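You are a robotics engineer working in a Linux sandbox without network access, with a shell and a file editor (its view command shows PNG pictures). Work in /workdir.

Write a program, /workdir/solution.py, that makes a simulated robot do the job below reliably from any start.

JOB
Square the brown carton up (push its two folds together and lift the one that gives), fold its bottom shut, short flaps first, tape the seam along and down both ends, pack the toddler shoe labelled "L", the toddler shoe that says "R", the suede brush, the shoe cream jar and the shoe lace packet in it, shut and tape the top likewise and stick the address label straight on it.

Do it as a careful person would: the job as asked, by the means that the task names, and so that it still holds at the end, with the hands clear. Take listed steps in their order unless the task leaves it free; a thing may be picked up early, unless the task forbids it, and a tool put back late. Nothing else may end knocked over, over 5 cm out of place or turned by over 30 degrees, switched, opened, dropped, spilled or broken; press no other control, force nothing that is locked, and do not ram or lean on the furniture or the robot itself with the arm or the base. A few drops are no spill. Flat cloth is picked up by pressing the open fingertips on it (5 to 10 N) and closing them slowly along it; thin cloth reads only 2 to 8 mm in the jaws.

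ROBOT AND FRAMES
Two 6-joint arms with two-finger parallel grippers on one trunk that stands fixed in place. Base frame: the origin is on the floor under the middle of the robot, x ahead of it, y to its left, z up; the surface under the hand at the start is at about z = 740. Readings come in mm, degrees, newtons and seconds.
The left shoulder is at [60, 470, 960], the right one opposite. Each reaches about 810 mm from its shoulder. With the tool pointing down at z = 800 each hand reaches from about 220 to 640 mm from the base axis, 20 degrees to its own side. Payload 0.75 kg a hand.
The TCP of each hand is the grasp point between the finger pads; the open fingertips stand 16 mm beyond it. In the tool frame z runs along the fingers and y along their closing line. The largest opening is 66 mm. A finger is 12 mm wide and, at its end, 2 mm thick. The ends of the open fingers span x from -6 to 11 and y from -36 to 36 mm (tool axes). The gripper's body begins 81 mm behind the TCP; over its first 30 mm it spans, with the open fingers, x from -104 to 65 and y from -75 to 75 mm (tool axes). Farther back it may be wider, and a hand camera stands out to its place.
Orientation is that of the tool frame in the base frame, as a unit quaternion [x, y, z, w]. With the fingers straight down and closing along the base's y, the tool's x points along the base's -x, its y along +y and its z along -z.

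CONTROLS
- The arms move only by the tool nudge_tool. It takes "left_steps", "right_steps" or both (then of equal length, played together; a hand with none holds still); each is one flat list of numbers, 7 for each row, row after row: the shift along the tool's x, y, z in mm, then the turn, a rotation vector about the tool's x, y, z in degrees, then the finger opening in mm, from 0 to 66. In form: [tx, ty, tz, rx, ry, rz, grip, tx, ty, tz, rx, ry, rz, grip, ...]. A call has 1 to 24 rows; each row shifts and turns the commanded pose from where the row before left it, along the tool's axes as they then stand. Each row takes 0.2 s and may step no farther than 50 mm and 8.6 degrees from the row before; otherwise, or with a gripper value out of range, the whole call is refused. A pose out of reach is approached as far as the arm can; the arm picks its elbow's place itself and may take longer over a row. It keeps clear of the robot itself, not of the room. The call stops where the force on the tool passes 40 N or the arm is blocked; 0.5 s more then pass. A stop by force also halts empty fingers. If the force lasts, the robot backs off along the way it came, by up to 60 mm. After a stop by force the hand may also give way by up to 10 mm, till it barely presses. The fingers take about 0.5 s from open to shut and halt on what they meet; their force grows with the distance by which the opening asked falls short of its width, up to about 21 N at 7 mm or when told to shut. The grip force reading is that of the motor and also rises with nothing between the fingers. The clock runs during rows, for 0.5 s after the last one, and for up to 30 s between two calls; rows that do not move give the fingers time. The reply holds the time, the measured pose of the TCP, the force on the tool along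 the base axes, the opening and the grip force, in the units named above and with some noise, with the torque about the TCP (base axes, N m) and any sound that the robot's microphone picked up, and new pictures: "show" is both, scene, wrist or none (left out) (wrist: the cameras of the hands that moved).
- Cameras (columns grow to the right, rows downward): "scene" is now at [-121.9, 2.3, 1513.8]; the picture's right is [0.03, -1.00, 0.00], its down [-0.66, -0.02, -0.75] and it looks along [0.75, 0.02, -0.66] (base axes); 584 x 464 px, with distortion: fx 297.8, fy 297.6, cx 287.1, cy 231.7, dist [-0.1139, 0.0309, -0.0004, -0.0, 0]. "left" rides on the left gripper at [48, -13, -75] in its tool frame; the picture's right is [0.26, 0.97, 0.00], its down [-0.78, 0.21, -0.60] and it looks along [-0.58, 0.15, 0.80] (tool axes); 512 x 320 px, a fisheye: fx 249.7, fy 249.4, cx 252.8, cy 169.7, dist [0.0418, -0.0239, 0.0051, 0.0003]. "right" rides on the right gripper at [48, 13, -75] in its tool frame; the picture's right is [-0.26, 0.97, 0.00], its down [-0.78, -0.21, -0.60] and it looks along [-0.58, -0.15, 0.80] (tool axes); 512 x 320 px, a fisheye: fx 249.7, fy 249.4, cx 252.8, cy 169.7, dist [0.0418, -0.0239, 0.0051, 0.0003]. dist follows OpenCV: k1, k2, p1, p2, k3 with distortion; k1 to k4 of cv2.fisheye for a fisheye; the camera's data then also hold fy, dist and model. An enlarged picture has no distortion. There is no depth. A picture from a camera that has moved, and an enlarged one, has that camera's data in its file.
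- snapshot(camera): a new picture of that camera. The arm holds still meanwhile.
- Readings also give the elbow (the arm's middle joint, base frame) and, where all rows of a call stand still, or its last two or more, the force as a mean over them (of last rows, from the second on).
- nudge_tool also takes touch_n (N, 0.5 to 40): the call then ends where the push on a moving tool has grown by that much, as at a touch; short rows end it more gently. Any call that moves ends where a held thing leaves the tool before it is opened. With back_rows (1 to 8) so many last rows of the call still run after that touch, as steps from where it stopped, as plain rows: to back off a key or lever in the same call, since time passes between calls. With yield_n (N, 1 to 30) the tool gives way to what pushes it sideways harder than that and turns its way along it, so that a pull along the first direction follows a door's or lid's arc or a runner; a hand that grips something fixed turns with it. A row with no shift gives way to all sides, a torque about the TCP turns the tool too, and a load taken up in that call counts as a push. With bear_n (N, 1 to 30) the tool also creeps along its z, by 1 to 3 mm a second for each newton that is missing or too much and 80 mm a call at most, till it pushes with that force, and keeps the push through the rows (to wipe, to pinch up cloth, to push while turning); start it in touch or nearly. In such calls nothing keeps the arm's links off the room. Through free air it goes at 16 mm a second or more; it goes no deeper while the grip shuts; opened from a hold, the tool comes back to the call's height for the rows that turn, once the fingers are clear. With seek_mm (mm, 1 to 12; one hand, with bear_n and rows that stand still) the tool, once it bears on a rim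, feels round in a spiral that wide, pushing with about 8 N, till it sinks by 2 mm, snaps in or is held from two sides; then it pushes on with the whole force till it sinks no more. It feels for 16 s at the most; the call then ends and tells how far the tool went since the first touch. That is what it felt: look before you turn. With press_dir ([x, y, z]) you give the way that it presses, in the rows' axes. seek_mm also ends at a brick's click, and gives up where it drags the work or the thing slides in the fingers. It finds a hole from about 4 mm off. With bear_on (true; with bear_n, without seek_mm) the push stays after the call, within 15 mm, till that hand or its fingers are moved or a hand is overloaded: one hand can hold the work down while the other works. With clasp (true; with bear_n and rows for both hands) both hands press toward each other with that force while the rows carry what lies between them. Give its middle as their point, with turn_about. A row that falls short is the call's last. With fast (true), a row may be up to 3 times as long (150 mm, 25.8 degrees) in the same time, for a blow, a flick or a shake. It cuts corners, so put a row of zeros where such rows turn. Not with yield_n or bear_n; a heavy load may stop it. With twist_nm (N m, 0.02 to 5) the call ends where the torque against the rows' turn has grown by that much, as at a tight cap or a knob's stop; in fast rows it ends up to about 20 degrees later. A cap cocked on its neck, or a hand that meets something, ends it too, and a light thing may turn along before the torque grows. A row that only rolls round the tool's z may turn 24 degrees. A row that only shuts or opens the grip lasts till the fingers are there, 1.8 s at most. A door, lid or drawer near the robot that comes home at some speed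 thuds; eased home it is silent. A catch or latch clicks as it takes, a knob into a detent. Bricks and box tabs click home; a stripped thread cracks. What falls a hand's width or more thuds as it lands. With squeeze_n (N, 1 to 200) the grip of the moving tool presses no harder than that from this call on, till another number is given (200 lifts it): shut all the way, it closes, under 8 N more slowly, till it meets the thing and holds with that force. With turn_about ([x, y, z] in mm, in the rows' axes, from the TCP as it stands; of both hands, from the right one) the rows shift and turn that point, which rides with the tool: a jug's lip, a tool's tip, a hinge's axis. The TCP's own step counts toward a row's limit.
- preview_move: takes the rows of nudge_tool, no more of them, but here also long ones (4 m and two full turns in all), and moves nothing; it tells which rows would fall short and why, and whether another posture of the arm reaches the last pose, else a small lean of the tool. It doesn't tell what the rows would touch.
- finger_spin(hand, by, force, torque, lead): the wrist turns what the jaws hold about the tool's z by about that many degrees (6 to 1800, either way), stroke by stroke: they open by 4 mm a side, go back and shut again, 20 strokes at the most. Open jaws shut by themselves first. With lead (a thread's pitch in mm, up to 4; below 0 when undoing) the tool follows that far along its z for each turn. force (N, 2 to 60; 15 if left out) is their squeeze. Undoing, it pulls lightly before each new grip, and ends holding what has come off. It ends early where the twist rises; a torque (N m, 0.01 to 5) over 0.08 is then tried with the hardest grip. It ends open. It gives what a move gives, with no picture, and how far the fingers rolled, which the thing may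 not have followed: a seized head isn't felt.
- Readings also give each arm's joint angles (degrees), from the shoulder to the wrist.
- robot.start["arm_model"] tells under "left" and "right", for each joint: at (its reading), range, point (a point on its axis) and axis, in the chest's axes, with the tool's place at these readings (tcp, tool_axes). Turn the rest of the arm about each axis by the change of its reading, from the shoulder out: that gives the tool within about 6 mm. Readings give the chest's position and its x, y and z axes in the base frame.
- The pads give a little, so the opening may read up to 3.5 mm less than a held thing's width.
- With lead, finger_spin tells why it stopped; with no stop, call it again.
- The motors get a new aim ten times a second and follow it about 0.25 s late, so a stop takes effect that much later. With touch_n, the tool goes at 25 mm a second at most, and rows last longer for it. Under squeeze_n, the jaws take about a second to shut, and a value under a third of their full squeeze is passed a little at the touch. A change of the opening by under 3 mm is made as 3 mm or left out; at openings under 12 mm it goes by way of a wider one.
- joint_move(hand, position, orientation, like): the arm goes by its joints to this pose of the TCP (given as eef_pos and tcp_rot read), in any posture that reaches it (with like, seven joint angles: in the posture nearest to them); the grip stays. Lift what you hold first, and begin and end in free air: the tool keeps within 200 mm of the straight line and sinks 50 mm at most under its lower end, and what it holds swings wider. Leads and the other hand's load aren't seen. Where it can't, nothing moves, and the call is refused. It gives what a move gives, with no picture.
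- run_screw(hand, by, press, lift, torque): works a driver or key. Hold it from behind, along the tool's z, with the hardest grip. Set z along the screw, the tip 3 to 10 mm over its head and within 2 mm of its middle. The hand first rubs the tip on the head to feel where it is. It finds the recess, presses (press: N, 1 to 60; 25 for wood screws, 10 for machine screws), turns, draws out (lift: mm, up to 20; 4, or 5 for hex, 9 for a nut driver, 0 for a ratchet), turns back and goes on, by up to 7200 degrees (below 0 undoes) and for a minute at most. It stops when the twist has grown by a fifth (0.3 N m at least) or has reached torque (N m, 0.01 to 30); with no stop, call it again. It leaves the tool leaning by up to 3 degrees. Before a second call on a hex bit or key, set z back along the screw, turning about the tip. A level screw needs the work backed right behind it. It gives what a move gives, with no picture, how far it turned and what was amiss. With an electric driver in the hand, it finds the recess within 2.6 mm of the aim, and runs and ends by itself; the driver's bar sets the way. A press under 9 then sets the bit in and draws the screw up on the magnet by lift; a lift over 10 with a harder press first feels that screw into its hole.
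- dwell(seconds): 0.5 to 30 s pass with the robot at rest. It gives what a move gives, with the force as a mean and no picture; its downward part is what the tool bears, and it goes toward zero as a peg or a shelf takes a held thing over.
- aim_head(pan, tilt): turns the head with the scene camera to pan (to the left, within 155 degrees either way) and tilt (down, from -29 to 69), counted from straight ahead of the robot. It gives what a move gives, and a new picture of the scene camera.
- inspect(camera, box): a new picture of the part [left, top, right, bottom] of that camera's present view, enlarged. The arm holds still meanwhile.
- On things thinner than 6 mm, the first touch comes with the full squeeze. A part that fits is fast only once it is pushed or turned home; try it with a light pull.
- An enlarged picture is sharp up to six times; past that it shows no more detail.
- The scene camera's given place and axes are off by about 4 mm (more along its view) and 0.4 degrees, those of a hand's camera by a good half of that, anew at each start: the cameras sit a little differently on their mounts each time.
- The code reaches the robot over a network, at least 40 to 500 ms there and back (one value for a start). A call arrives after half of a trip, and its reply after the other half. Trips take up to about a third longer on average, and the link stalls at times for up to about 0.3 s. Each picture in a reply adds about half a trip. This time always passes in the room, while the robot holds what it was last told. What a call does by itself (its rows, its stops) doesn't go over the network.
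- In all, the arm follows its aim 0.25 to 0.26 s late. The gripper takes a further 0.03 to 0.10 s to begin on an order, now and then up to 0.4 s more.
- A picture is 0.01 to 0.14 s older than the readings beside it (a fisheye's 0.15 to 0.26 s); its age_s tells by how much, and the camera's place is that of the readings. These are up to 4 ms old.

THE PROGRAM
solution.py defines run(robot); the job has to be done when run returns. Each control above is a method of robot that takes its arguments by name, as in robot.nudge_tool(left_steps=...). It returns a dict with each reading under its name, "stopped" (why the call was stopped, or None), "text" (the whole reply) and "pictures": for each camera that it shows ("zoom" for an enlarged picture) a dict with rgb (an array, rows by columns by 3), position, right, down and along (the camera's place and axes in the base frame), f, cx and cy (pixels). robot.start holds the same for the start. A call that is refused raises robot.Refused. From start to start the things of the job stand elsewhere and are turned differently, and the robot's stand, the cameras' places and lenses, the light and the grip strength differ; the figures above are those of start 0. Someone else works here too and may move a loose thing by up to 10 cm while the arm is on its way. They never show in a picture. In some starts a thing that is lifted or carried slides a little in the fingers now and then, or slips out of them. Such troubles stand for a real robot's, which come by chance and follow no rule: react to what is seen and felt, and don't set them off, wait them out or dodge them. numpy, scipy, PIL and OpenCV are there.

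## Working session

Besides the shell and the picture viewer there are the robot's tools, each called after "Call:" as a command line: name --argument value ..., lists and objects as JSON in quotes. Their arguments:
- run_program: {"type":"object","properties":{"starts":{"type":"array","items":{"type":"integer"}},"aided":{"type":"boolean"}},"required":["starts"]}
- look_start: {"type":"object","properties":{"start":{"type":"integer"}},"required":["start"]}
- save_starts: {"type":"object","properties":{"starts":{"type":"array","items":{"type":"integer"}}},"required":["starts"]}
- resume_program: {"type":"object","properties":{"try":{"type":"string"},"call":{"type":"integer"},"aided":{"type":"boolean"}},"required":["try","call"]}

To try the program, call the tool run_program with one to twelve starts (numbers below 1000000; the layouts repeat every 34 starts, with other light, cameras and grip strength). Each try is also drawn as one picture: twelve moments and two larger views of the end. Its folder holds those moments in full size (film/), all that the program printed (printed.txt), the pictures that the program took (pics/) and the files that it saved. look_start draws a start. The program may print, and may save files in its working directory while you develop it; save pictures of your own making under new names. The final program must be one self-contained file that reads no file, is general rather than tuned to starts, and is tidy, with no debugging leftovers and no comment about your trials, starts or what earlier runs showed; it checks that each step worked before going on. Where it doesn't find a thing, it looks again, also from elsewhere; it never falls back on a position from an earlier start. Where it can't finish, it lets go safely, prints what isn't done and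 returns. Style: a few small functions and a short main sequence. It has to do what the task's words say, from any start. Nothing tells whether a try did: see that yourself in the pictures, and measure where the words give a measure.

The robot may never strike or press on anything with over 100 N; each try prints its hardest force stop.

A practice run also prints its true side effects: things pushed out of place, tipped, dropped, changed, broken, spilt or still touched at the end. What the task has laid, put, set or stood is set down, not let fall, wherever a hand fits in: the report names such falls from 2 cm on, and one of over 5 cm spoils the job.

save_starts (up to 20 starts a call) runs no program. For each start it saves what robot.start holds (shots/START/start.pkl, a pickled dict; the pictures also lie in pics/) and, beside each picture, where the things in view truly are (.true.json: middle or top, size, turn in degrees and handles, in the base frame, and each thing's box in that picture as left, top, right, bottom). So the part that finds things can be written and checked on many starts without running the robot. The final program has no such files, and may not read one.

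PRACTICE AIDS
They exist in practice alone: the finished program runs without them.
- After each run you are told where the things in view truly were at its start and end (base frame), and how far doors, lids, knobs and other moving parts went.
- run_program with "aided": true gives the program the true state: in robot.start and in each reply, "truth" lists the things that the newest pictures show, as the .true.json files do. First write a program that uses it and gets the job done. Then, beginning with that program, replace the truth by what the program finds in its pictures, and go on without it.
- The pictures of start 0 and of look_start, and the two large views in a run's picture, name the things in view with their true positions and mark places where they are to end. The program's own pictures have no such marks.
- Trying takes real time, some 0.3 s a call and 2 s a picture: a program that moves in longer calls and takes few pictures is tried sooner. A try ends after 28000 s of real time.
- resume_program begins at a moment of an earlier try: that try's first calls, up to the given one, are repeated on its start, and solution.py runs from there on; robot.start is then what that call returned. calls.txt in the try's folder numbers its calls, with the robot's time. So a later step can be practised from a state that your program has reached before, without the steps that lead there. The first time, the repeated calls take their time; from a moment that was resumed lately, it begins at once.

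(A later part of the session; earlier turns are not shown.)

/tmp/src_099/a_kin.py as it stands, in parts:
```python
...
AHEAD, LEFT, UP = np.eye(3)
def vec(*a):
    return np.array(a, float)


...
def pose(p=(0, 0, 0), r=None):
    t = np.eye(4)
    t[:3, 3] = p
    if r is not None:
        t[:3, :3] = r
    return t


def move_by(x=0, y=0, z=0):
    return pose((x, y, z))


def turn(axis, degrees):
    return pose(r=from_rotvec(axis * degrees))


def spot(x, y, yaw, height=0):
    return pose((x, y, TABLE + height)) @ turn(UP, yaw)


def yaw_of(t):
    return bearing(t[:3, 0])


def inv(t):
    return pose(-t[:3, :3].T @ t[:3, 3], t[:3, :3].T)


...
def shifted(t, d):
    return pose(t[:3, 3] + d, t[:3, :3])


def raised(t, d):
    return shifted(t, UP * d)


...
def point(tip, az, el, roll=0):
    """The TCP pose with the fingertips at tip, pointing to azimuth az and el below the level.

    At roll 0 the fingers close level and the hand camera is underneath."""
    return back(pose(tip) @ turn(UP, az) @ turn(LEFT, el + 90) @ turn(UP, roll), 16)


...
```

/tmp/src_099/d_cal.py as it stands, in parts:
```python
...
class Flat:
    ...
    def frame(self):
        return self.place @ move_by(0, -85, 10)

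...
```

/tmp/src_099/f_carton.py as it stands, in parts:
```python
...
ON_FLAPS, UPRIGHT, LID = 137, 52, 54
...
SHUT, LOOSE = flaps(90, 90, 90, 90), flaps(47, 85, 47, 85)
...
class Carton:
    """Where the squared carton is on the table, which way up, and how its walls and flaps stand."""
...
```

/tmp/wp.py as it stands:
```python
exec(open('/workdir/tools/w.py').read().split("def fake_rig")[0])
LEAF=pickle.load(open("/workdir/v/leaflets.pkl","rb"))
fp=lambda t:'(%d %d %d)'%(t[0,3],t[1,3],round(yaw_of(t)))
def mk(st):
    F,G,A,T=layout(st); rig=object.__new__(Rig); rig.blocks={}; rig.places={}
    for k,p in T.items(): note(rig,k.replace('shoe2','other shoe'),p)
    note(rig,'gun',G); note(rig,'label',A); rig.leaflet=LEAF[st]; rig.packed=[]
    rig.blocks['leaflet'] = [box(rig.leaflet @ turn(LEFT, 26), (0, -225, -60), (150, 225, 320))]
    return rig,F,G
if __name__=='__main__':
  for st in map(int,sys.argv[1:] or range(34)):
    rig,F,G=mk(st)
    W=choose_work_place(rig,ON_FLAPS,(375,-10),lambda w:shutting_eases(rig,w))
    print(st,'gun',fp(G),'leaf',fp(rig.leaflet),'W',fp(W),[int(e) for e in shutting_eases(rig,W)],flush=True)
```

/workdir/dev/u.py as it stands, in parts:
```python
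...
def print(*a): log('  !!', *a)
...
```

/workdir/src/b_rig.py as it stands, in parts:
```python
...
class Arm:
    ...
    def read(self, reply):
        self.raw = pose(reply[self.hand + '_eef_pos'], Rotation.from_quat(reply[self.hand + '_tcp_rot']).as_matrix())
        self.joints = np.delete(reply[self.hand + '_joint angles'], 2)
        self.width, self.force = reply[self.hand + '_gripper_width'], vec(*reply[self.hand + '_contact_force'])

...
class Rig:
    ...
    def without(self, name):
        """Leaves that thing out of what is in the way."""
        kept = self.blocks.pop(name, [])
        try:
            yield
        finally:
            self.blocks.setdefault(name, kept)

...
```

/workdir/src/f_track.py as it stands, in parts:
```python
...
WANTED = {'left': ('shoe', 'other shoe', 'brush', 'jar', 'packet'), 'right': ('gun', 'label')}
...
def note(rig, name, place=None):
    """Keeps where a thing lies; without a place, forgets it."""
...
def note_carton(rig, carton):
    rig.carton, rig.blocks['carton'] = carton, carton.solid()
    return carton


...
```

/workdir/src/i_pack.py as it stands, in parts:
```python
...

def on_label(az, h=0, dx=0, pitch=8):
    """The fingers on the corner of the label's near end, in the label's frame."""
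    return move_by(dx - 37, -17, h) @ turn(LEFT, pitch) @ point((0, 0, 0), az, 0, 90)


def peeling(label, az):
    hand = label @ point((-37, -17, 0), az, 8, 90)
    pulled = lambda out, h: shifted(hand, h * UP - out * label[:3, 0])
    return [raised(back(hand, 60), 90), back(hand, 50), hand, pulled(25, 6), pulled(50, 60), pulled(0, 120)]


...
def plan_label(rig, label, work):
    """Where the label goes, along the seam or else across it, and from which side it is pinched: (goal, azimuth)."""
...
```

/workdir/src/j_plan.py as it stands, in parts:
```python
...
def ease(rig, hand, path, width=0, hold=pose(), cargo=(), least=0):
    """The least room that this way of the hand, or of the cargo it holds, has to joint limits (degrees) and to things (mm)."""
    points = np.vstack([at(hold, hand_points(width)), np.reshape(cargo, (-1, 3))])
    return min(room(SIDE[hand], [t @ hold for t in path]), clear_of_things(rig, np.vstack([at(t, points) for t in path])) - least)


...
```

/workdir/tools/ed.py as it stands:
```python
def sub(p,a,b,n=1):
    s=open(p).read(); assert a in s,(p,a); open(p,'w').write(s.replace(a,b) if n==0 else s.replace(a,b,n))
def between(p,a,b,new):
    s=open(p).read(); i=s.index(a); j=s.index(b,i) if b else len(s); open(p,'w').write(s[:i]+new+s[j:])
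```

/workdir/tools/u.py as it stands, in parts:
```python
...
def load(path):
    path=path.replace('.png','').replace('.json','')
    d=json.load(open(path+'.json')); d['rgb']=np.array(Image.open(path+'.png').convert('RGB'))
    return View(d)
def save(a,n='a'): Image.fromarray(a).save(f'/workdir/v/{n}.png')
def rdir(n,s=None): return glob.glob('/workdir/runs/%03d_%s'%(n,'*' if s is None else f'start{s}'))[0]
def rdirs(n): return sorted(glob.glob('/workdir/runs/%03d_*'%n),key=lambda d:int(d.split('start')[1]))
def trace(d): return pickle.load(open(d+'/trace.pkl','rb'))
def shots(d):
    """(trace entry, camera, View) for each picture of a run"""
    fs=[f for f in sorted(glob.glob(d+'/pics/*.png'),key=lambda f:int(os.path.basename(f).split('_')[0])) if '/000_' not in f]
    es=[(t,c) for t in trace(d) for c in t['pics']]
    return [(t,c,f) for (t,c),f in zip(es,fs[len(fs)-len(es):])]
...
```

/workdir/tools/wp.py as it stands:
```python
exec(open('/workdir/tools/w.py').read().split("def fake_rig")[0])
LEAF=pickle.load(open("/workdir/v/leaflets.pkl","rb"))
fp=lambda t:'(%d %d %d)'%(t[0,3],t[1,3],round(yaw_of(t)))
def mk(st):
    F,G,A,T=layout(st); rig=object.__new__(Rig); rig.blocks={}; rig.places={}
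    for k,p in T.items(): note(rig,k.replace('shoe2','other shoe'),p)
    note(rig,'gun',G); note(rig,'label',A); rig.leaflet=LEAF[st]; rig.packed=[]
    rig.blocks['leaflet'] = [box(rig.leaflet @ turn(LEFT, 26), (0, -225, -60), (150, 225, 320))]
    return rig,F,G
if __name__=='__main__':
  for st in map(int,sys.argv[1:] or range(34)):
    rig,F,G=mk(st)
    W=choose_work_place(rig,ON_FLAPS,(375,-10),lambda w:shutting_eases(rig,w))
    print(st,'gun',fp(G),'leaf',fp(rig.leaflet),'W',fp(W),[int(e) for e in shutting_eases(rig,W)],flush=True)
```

```bash
cd /workdir && cat > /tmp/fd.py <<'E'
exec(open('/workdir/tools/u.py').read())
for n in range(86,101):
  for d in rdirs(n):
    if not os.path.exists(d+'/trace.pkl'): continue
    L=[];F=[]
    for e in trace(d):
        for t in e['r'].get('truth',[]):
            if t['name']=='address label' and t['centre'][2]<820 and t['centre'][2]>810: L.append((e['n'],spot(*t['centre'][:2],t['yaw']+90)))
            if t['name']=='label feeder': F.append((e['n'],spot(*t['centre'][:2],t['yaw']+90)))
    if L and F:
        a=inv(L[0][1])@L[-1][1]; b=inv(L[0][1])@F[-1][1]
        print(os.path.basename(d),'label moved',a[:2,3].astype(int),int(yaw_of(a)),'feeder',b[:2,3].astype(int),int(yaw_of(b)))
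E
python3 /tmp/fd.py
```

```text
086_start63 label moved [0 0] 0 feeder [26  0] 0
087_start12 label moved [0 0] 0 feeder [26  0] 0
087_start28 label moved [0 0] 0 feeder [25  0] 0
087_start61 label moved [0 0] 0 feeder [26  0] 0
087_start63 label moved [0 0] 0 feeder [26  0] 0
088_start28 label moved [0 0] 0 feeder [25  0] 0
088_start51 label moved [0 0] 0 feeder [26  0] 0
088_start52 label moved [0 0] 0 feeder [26  0] 0
088_start61 label moved [0 0] 0 feeder [26  0] 0
088_start63 label moved [0 0] 0 feeder [26  0] 0
088_start70 label moved [0 0] 0 feeder [25  0] 0
089_start51 label moved [0 0] 0 feeder [26  0] 0
089_start52 label moved [0 0] 0 feeder [26  0] 0
089_start61 label moved [0 0] 0 feeder [26  0] 0
089_start63 label moved [0 0] 0 feeder [26  0] 0
090_start51 label moved [0 0] 0 feeder [26  0] 0
090_start52 label moved [0 0] 0 feeder [26  0] 0
090_start61 label moved [0 0] 0 feeder [26  0] 0
090_start70 label moved [0 0] 0 feeder [25  0] 0
091_start5 label moved [0 0] 0 feeder [26  0] 0
091_start28 label moved [0 0] 0 feeder [25  0] 0
091_start51 label moved [0 0] 0 feeder [26  0] 0
091_start52 label moved [0 0] 0 feeder [26  0] 0
091_start63 label moved [0 0] 0 feeder [26  0] 0
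091_start70 label moved [0 0] 0 feeder [25  0] 0
092_start63 label moved [0 0] 0 feeder [26  0] 0
093_start63 label moved [0 0] 0 feeder [26  0] 0
094_start63 label moved [0 0] 0 feeder [26  0] 0
099_start39 label moved [0 0] 0 feeder [26  0] 0
099_start53 label moved [-24   0] 0 feeder [26  0] 0
099_start62 label moved [0 0] 0 feeder [26  0] 0
099_start73 label moved [0 0] 0 feeder [26  0] 0
099_start86 label moved [0 0] 0 feeder [26  0] 0
099_start97 label moved [0 0] 0 feeder [26  0] 0
100_start96 label moved [0 0] 0 feeder [26  0] 0
100_start131 label moved [3 7] 0 feeder [ -9 -10] -3
```

```bash
cd /workdir && python3 - <<'E'
exec(open('/workdir/tools/u.py').read())
last=None
for e in trace(rdir(100,131)):
    s=[(t['name'][:7],[int(x) for x in t['centre']],int(t['yaw'])) for t in e['r'].get('truth',[]) if 'label' in t['name']]
    if s and s!=last and e['pics']: print(e['n'],e['at'][-3:],s); last=s
E
python3 tools/tv.py 100 131 493 512 | cut -c1-150
```

```text
4 ['dev_main', 'attempt', 'survey'] [('address', [394, -378, 815], -116), ('label f', [418, -389, 777], -116)]
8 ['survey_flat', 'dev_f', 'snap'] [('address', [394, -378, 815], -116)]
35 ['carton_view', 'dev_f', 'zoom'] [('address', [394, -378, 815], -116), ('label f', [418, -389, 777], -116)]
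54 ['carton_view', 'dev_f', 'zoom'] [('address', [394, -378, 815], -116)]
79 ['carton_view', 'dev_f', 'zoom'] [('address', [394, -378, 815], -116), ('label f', [418, -389, 777], -116)]
82 ['carton_view', 'dev_f', 'zoom'] [('address', [394, -378, 815], -116)]
92 ['carton_view', 'dev_f', 'zoom'] [('address', [394, -378, 815], -116), ('label f', [418, -389, 777], -116)]
95 ['carton_view', 'dev_f', 'zoom'] [('address', [394, -378, 815], -116)]
160 ['carton_view', 'dev_f', 'zoom'] [('address', [394, -378, 815], -116), ('label f', [418, -389, 777], -116)]
165 ['carton_view', 'dev_f', 'zoom'] [('address', [394, -378, 815], -116)]
236 ['check_hold', 'dev_f', 'snap'] [('address', [394, -378, 815], -116), ('label f', [418, -389, 777], -116)]
243 ['carton_view', 'dev_f', 'zoom'] [('address', [394, -378, 815], -116)]
279 ['carton_view', 'dev_f', 'zoom'] [('address', [394, -378, 815], -116), ('label f', [418, -389, 777], -116)]
304 ['carton_view', 'dev_f', 'zoom'] [('address', [394, -378, 815], -116)]
312 ['carton_view', 'dev_f', 'zoom'] [('address', [394, -378, 815], -116), ('label f', [418, -389, 777], -116)]
326 ['carton_view', 'dev_f', 'zoom'] [('address', [394, -378, 815], -116)]
336 ['carton_view', 'dev_f', 'zoom'] [('address', [394, -378, 815], -116), ('label f', [418, -389, 777], -116)]
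351 ['carton_view', 'dev_f', 'zoom'] [('address', [394, -378, 815], -116)]
360 ['carton_view', 'dev_f', 'zoom'] [('address', [394, -378, 815], -116), ('label f', [418, -389, 777], -116)]
374 ['carton_view', 'dev_f', 'zoom'] [('address', [394, -378, 815], -116)]
381 ['carton_view', 'dev_f', 'zoom'] [('address', [394, -378, 815], -116), ('label f', [418, -389, 777], -116)]
397 ['carton_view', 'dev_f', 'zoom'] [('address', [394, -378, 815], -116)]
479 ['check_hold', 'dev_f', 'snap'] [('address', [394, -378, 815], -116), ('label f', [418, -389, 777], -116)]
488 ['carton_view', 'dev_f', 'zoom'] [('address', [394, -378, 815], -116)]
498 ['look_closely', 'dev_f', 'snap'] [('address', [394, -378, 815], -116), ('label f', [418, -389, 777], -116)]
509 ['label_over', 'dev_f', 'zoom'] [('address', [400, -46, 887], -114)]
511 ['carton_view', 'dev_f', 'zoom'] [('address', [400, -45, 887], -114)]
532 ['carton_view', 'dev_f', 'zoom'] [('address', [396, -38, 845], -116), ('label f', [381, -383, 777], -119)]
548 ['look_closely', 'dev_f', 'snap'] [('address', [396, -26, 845], -113), ('label f', [381, -383, 777], -119)]
493 joint ch_label/park/go/swing |l [644 411 1220] off [0 0 1] F [10 -2 -1] q3 88 q5 -2 |r [531 -114 878] off [0 0 -1] F [-8 -4 1] q3 73 q5 -54   
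494 joint ch_label/park/go/swing |l [297 490 1075] off [0 1 2] F [6 1 3] q3 115 q5 85   
495 inspe carton_view/dev_f/zoom Fb=90 Ft=90 Kb=90 Kt=90 Lb=90 Lt=90 Lw=88 Rt=90 [367, -84, 792] y151 t90  
496 joint label/look_at/go/swing |r [612 -276 1017] off [1 0 0] F [10 3 -2] q3 102 q5 -7   
497 joint label/look_at/go/swing |r [385 -410 925] off [1 0 0] F [9 2 -2] q3 131 q5 38   
498 nudge ook_closely/dev_f/snap Fb=90 Ft=90 Lt=90 Lw=88 [367, -84, 792] y151 t90  
499 joint el/take_label/go/swing |r [475 -526 909] off [0 0 0] F [2 0 4] q3 138 q5 -24   
500 joint el/take_label/go/swing |r [318 -442 915] off [1 -1 0] F [2 -2 4] q3 145 q5 -87   
501 nudge fetch_label/take_label |r [322 -433 824] off [1 0 0] F [-4 1 6] q3 141 q5 -82   
502 nudge fetch_label/take_label |r [343 -388 817] off [-2 -2 -2] F [-7 -9 2] q3 142 q5 -81   
503 nudge abel/take_label/settle   
504 nudge abel/take_label/settle   
505 nudge _label/take_label/jaws   
506 nudge fetch_label/take_label |r [321 -377 823] off [10 -4 -3] F [10 0 -24] q3 146 q5 -82   
507 nudge fetch_label/take_label |r [349 -58 908] off [-1 -70 6] F [-5 -5 3] q3 141 q5 -75   
508 nudge fetch_label/take_label   
509 inspe /label_over/dev_f/zoom Fb=90 Ft=90 Kt=90 Lb=90 Lt=90 Lw=88 Rt=90 [367, -84, 792] y151 t90  
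510 dwell as_main/_run_code/mark   
511 inspe carton_view/dev_f/zoom Fb=90 Ft=90 Kb=90 Kt=90 Lb=90 Lt=90 Lw=88 Rt=90 [367, -84, 792] y151 t90  
512 joint bel/lay_label/go/swing |l [412 -45 1008] off [0 1 -2] F [-9 11 -2] q3 53 q5 62   
```

```bash
cd /workdir; grep -n "label" src/e_things.py | cut -c1-220; cat > /tmp/q5.py <<'E'
exec(open('/workdir/tools/wp.py').read().split("if __name__")[0])
for st in range(34):
    rig,F,G=mk(st); W=spot(378,-5,62,UPRIGHT)
    for n in WANTED['left']: note(rig,n)
    if st in (28,29): note(rig,'gun',shifted(G,-55*LEFT))
    note_carton(rig,Carton(raised(W, -UPRIGHT), move_by(z=UPRIGHT), SHUT, SHUT)); L=raised(rig.places['label'],75)
    goal,az=plan_label(rig,L,W)
    with rig.without('label'): print(st,fp(L),az,[int(ease(rig,'right',peeling(L,a),26)) for a in range(30,91,10)],end=' | ' if st%2==0 else '\n')
E
python3 /tmp/q5.py
```

```text
24:          'label': [prism(oblong(114, 76), 75)]}
71:    if kind == 'label':
93:    yaws = {'jar': [0], 'gun': range(-60, 49, 6), 'label': range(-45, 46, 5)}.get(kind, range(0, 360 if kind == 'shoe' else 180, 12))
0 (534 -456 0) 60 [28, 27, 25, 22, 19, 15, 9] | 1 (561 -500 0) 60 [26, 24, 22, 18, 14, 8, 0]
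2 (431 -477 13) 40 [15, 27, 26, 23, 18, 11, 4] | 3 (584 -511 -36) 60 [19, 20, 24, 26, 25, 23, 20]
4 (438 -505 16) 40 [27, 26, 23, 19, 12, 5, -1] | 5 (511 -350 0) 60 [10, 27, 27, 26, 24, 21, 18]
6 (557 -560 -14) 60 [27, 26, 24, 21, 18, 13, 6] | 7 (511 -350 0) 60 [10, 27, 27, 26, 24, 21, 18]
8 (561 -400 0) 60 [27, 26, 25, 22, 19, 15, 9] | 9 (561 -400 0) 60 [27, 26, 25, 22, 19, 15, 9]
10 (511 -550 0) 40 [27, 25, 22, 19, 14, 9, 2] | 11 (561 -400 0) 60 [27, 26, 25, 22, 19, 15, 9]
12 (511 -450 0) 60 [10, 27, 26, 24, 21, 17, 12] | 13 (511 -400 0) 60 [10, 28, 27, 25, 23, 20, 15]
14 (511 -450 0) 60 [10, 27, 26, 24, 21, 17, 12] | 15 (551 -480 2) 60 [27, 25, 23, 19, 15, 9, 2]
16 (558 -518 -30) 60 [12, 20, 28, 26, 25, 22, 19] | 17 (565 -377 8) 60 [27, 25, 23, 20, 16, 11, 4]
18 (444 -560 -8) 60 [-5, 26, 27, 25, 22, 17, 10] | 19 (414 -578 -9) 60 [-1, 2, 23, 25, 22, 15, 9]
20 (386 -451 8) 60 [-16, -16, 7, 27, 24, 18, 13] | 21 (435 -533 -21) 90 [-16, -16, -12, 8, 27, 25, 23]
22 (602 -538 30) 20 [9, 1, -15, -99, -99, -99, -99] | 23 (511 -450 0) 60 [10, 27, 26, 24, 21, 17, 12]
24 (567 -492 24) 40 [19, 15, 9, 2, -10, -99, -99] | 25 (427 -526 -6) 60 [-16, 1, 27, 26, 24, 19, 13]
26 (547 -385 13) 60 [27, 25, 22, 19, 15, 9, 2] | 27 (556 -433 9) 60 [26, 24, 22, 18, 14, 7, 0]
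28 (524 -363 -32) 60 [-4, -5, 1, 14, 28, 27, 26] | 29 (394 -378 -26) 90 [-99, -99, -99, -99, -16, -13, 2]
30 (511 -450 0) 60 [10, 27, 26, 24, 21, 17, 12] | 31 (613 -485 33) 20 [10, 3, -9, -99, -99, -99, -99]
32 (496 -479 4) 60 [18, 27, 25, 23, 19, 14, 9] | 33 (511 -450 0) 60 [10, 27, 26, 24, 21, 17, 12]
```

```bash
cd /workdir && python3 - <<'E'
exec(open('/workdir/tools/u.py').read())
for e in trace(rdir(100,131)):
    if e['n']==498:
        for t in e['r']['truth']:
            if 'label' in t['name']: print(t)
for t,c,f in shots(rdir(100,131)):
    if t['n']==498: v=load(f); save(cv2.resize(v.rgb,None,fx=2,fy=2))
E
```

```text
{'name': 'address label', 'centre': [394.0, -378.0, 815.0], 'size': [76.0, 114.0, 0.0], 'yaw': -116.0, 'tilt': 0, 'foot_top_z': [814.0, 816.0]}
{'name': 'label feeder', 'centre': [418.0, -389.0, 777.0], 'size': [120.0, 118.0, 75.0], 'yaw': -116.0, 'tilt': 0, 'foot_top_z': [740.0, 815.0]}
```

View /workdir/v/a.png

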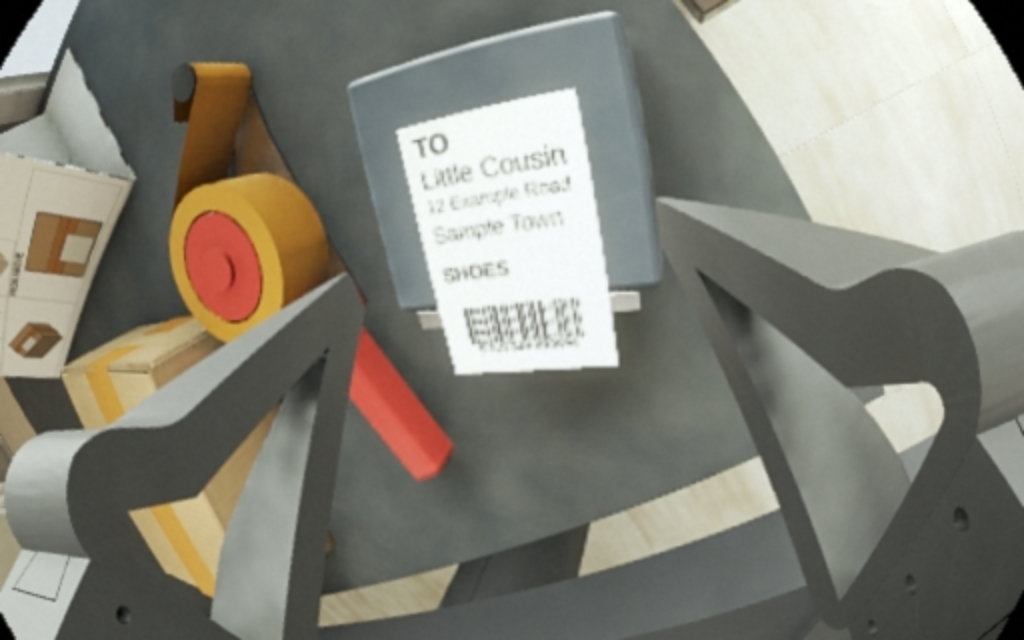

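```bash
cd /workdir && cat > /tmp/e.py <<'E'
exec(open('/workdir/tools/ed.py').read())
I='src/i_pack.py'
between(I,"def on_label","def peeling",'''def label_corner(az):
    """Where the label's free end is pinched; fingers that come from the side keep farther from the feeder's edge."""
    return vec(np.interp(az, (45, 90), (-38, -47)), -17, 0)


def on_label(az, h=0, dx=0, pitch=8):
    """The fingers on the corner of the label, in the label's frame."""
    return pose(label_corner(az) + (dx, 0, h)) @ turn(LEFT, pitch) @ point((0, 0, 0), az, 0, 90)


''')
sub(I,"label @ point((-37, -17, 0), az, 8, 90)","label @ point(label_corner(az), az, 8, 90)")
E
python3 /tmp/e.py && python3 tools/mk.py u.py,until.py && python3 tools/dry4.py 29 21 | cut -c1-200
```

```text
29 take_label/r/stand:-7 lay_label/r/stand:-9 t752 cpu12 shift slide label [-42.  -5.] az90 [-4, 25, 21, -6]
21 t750 cpu11 slide shift label [-42. -35.] az60 [6, 12, 16, 5]
```

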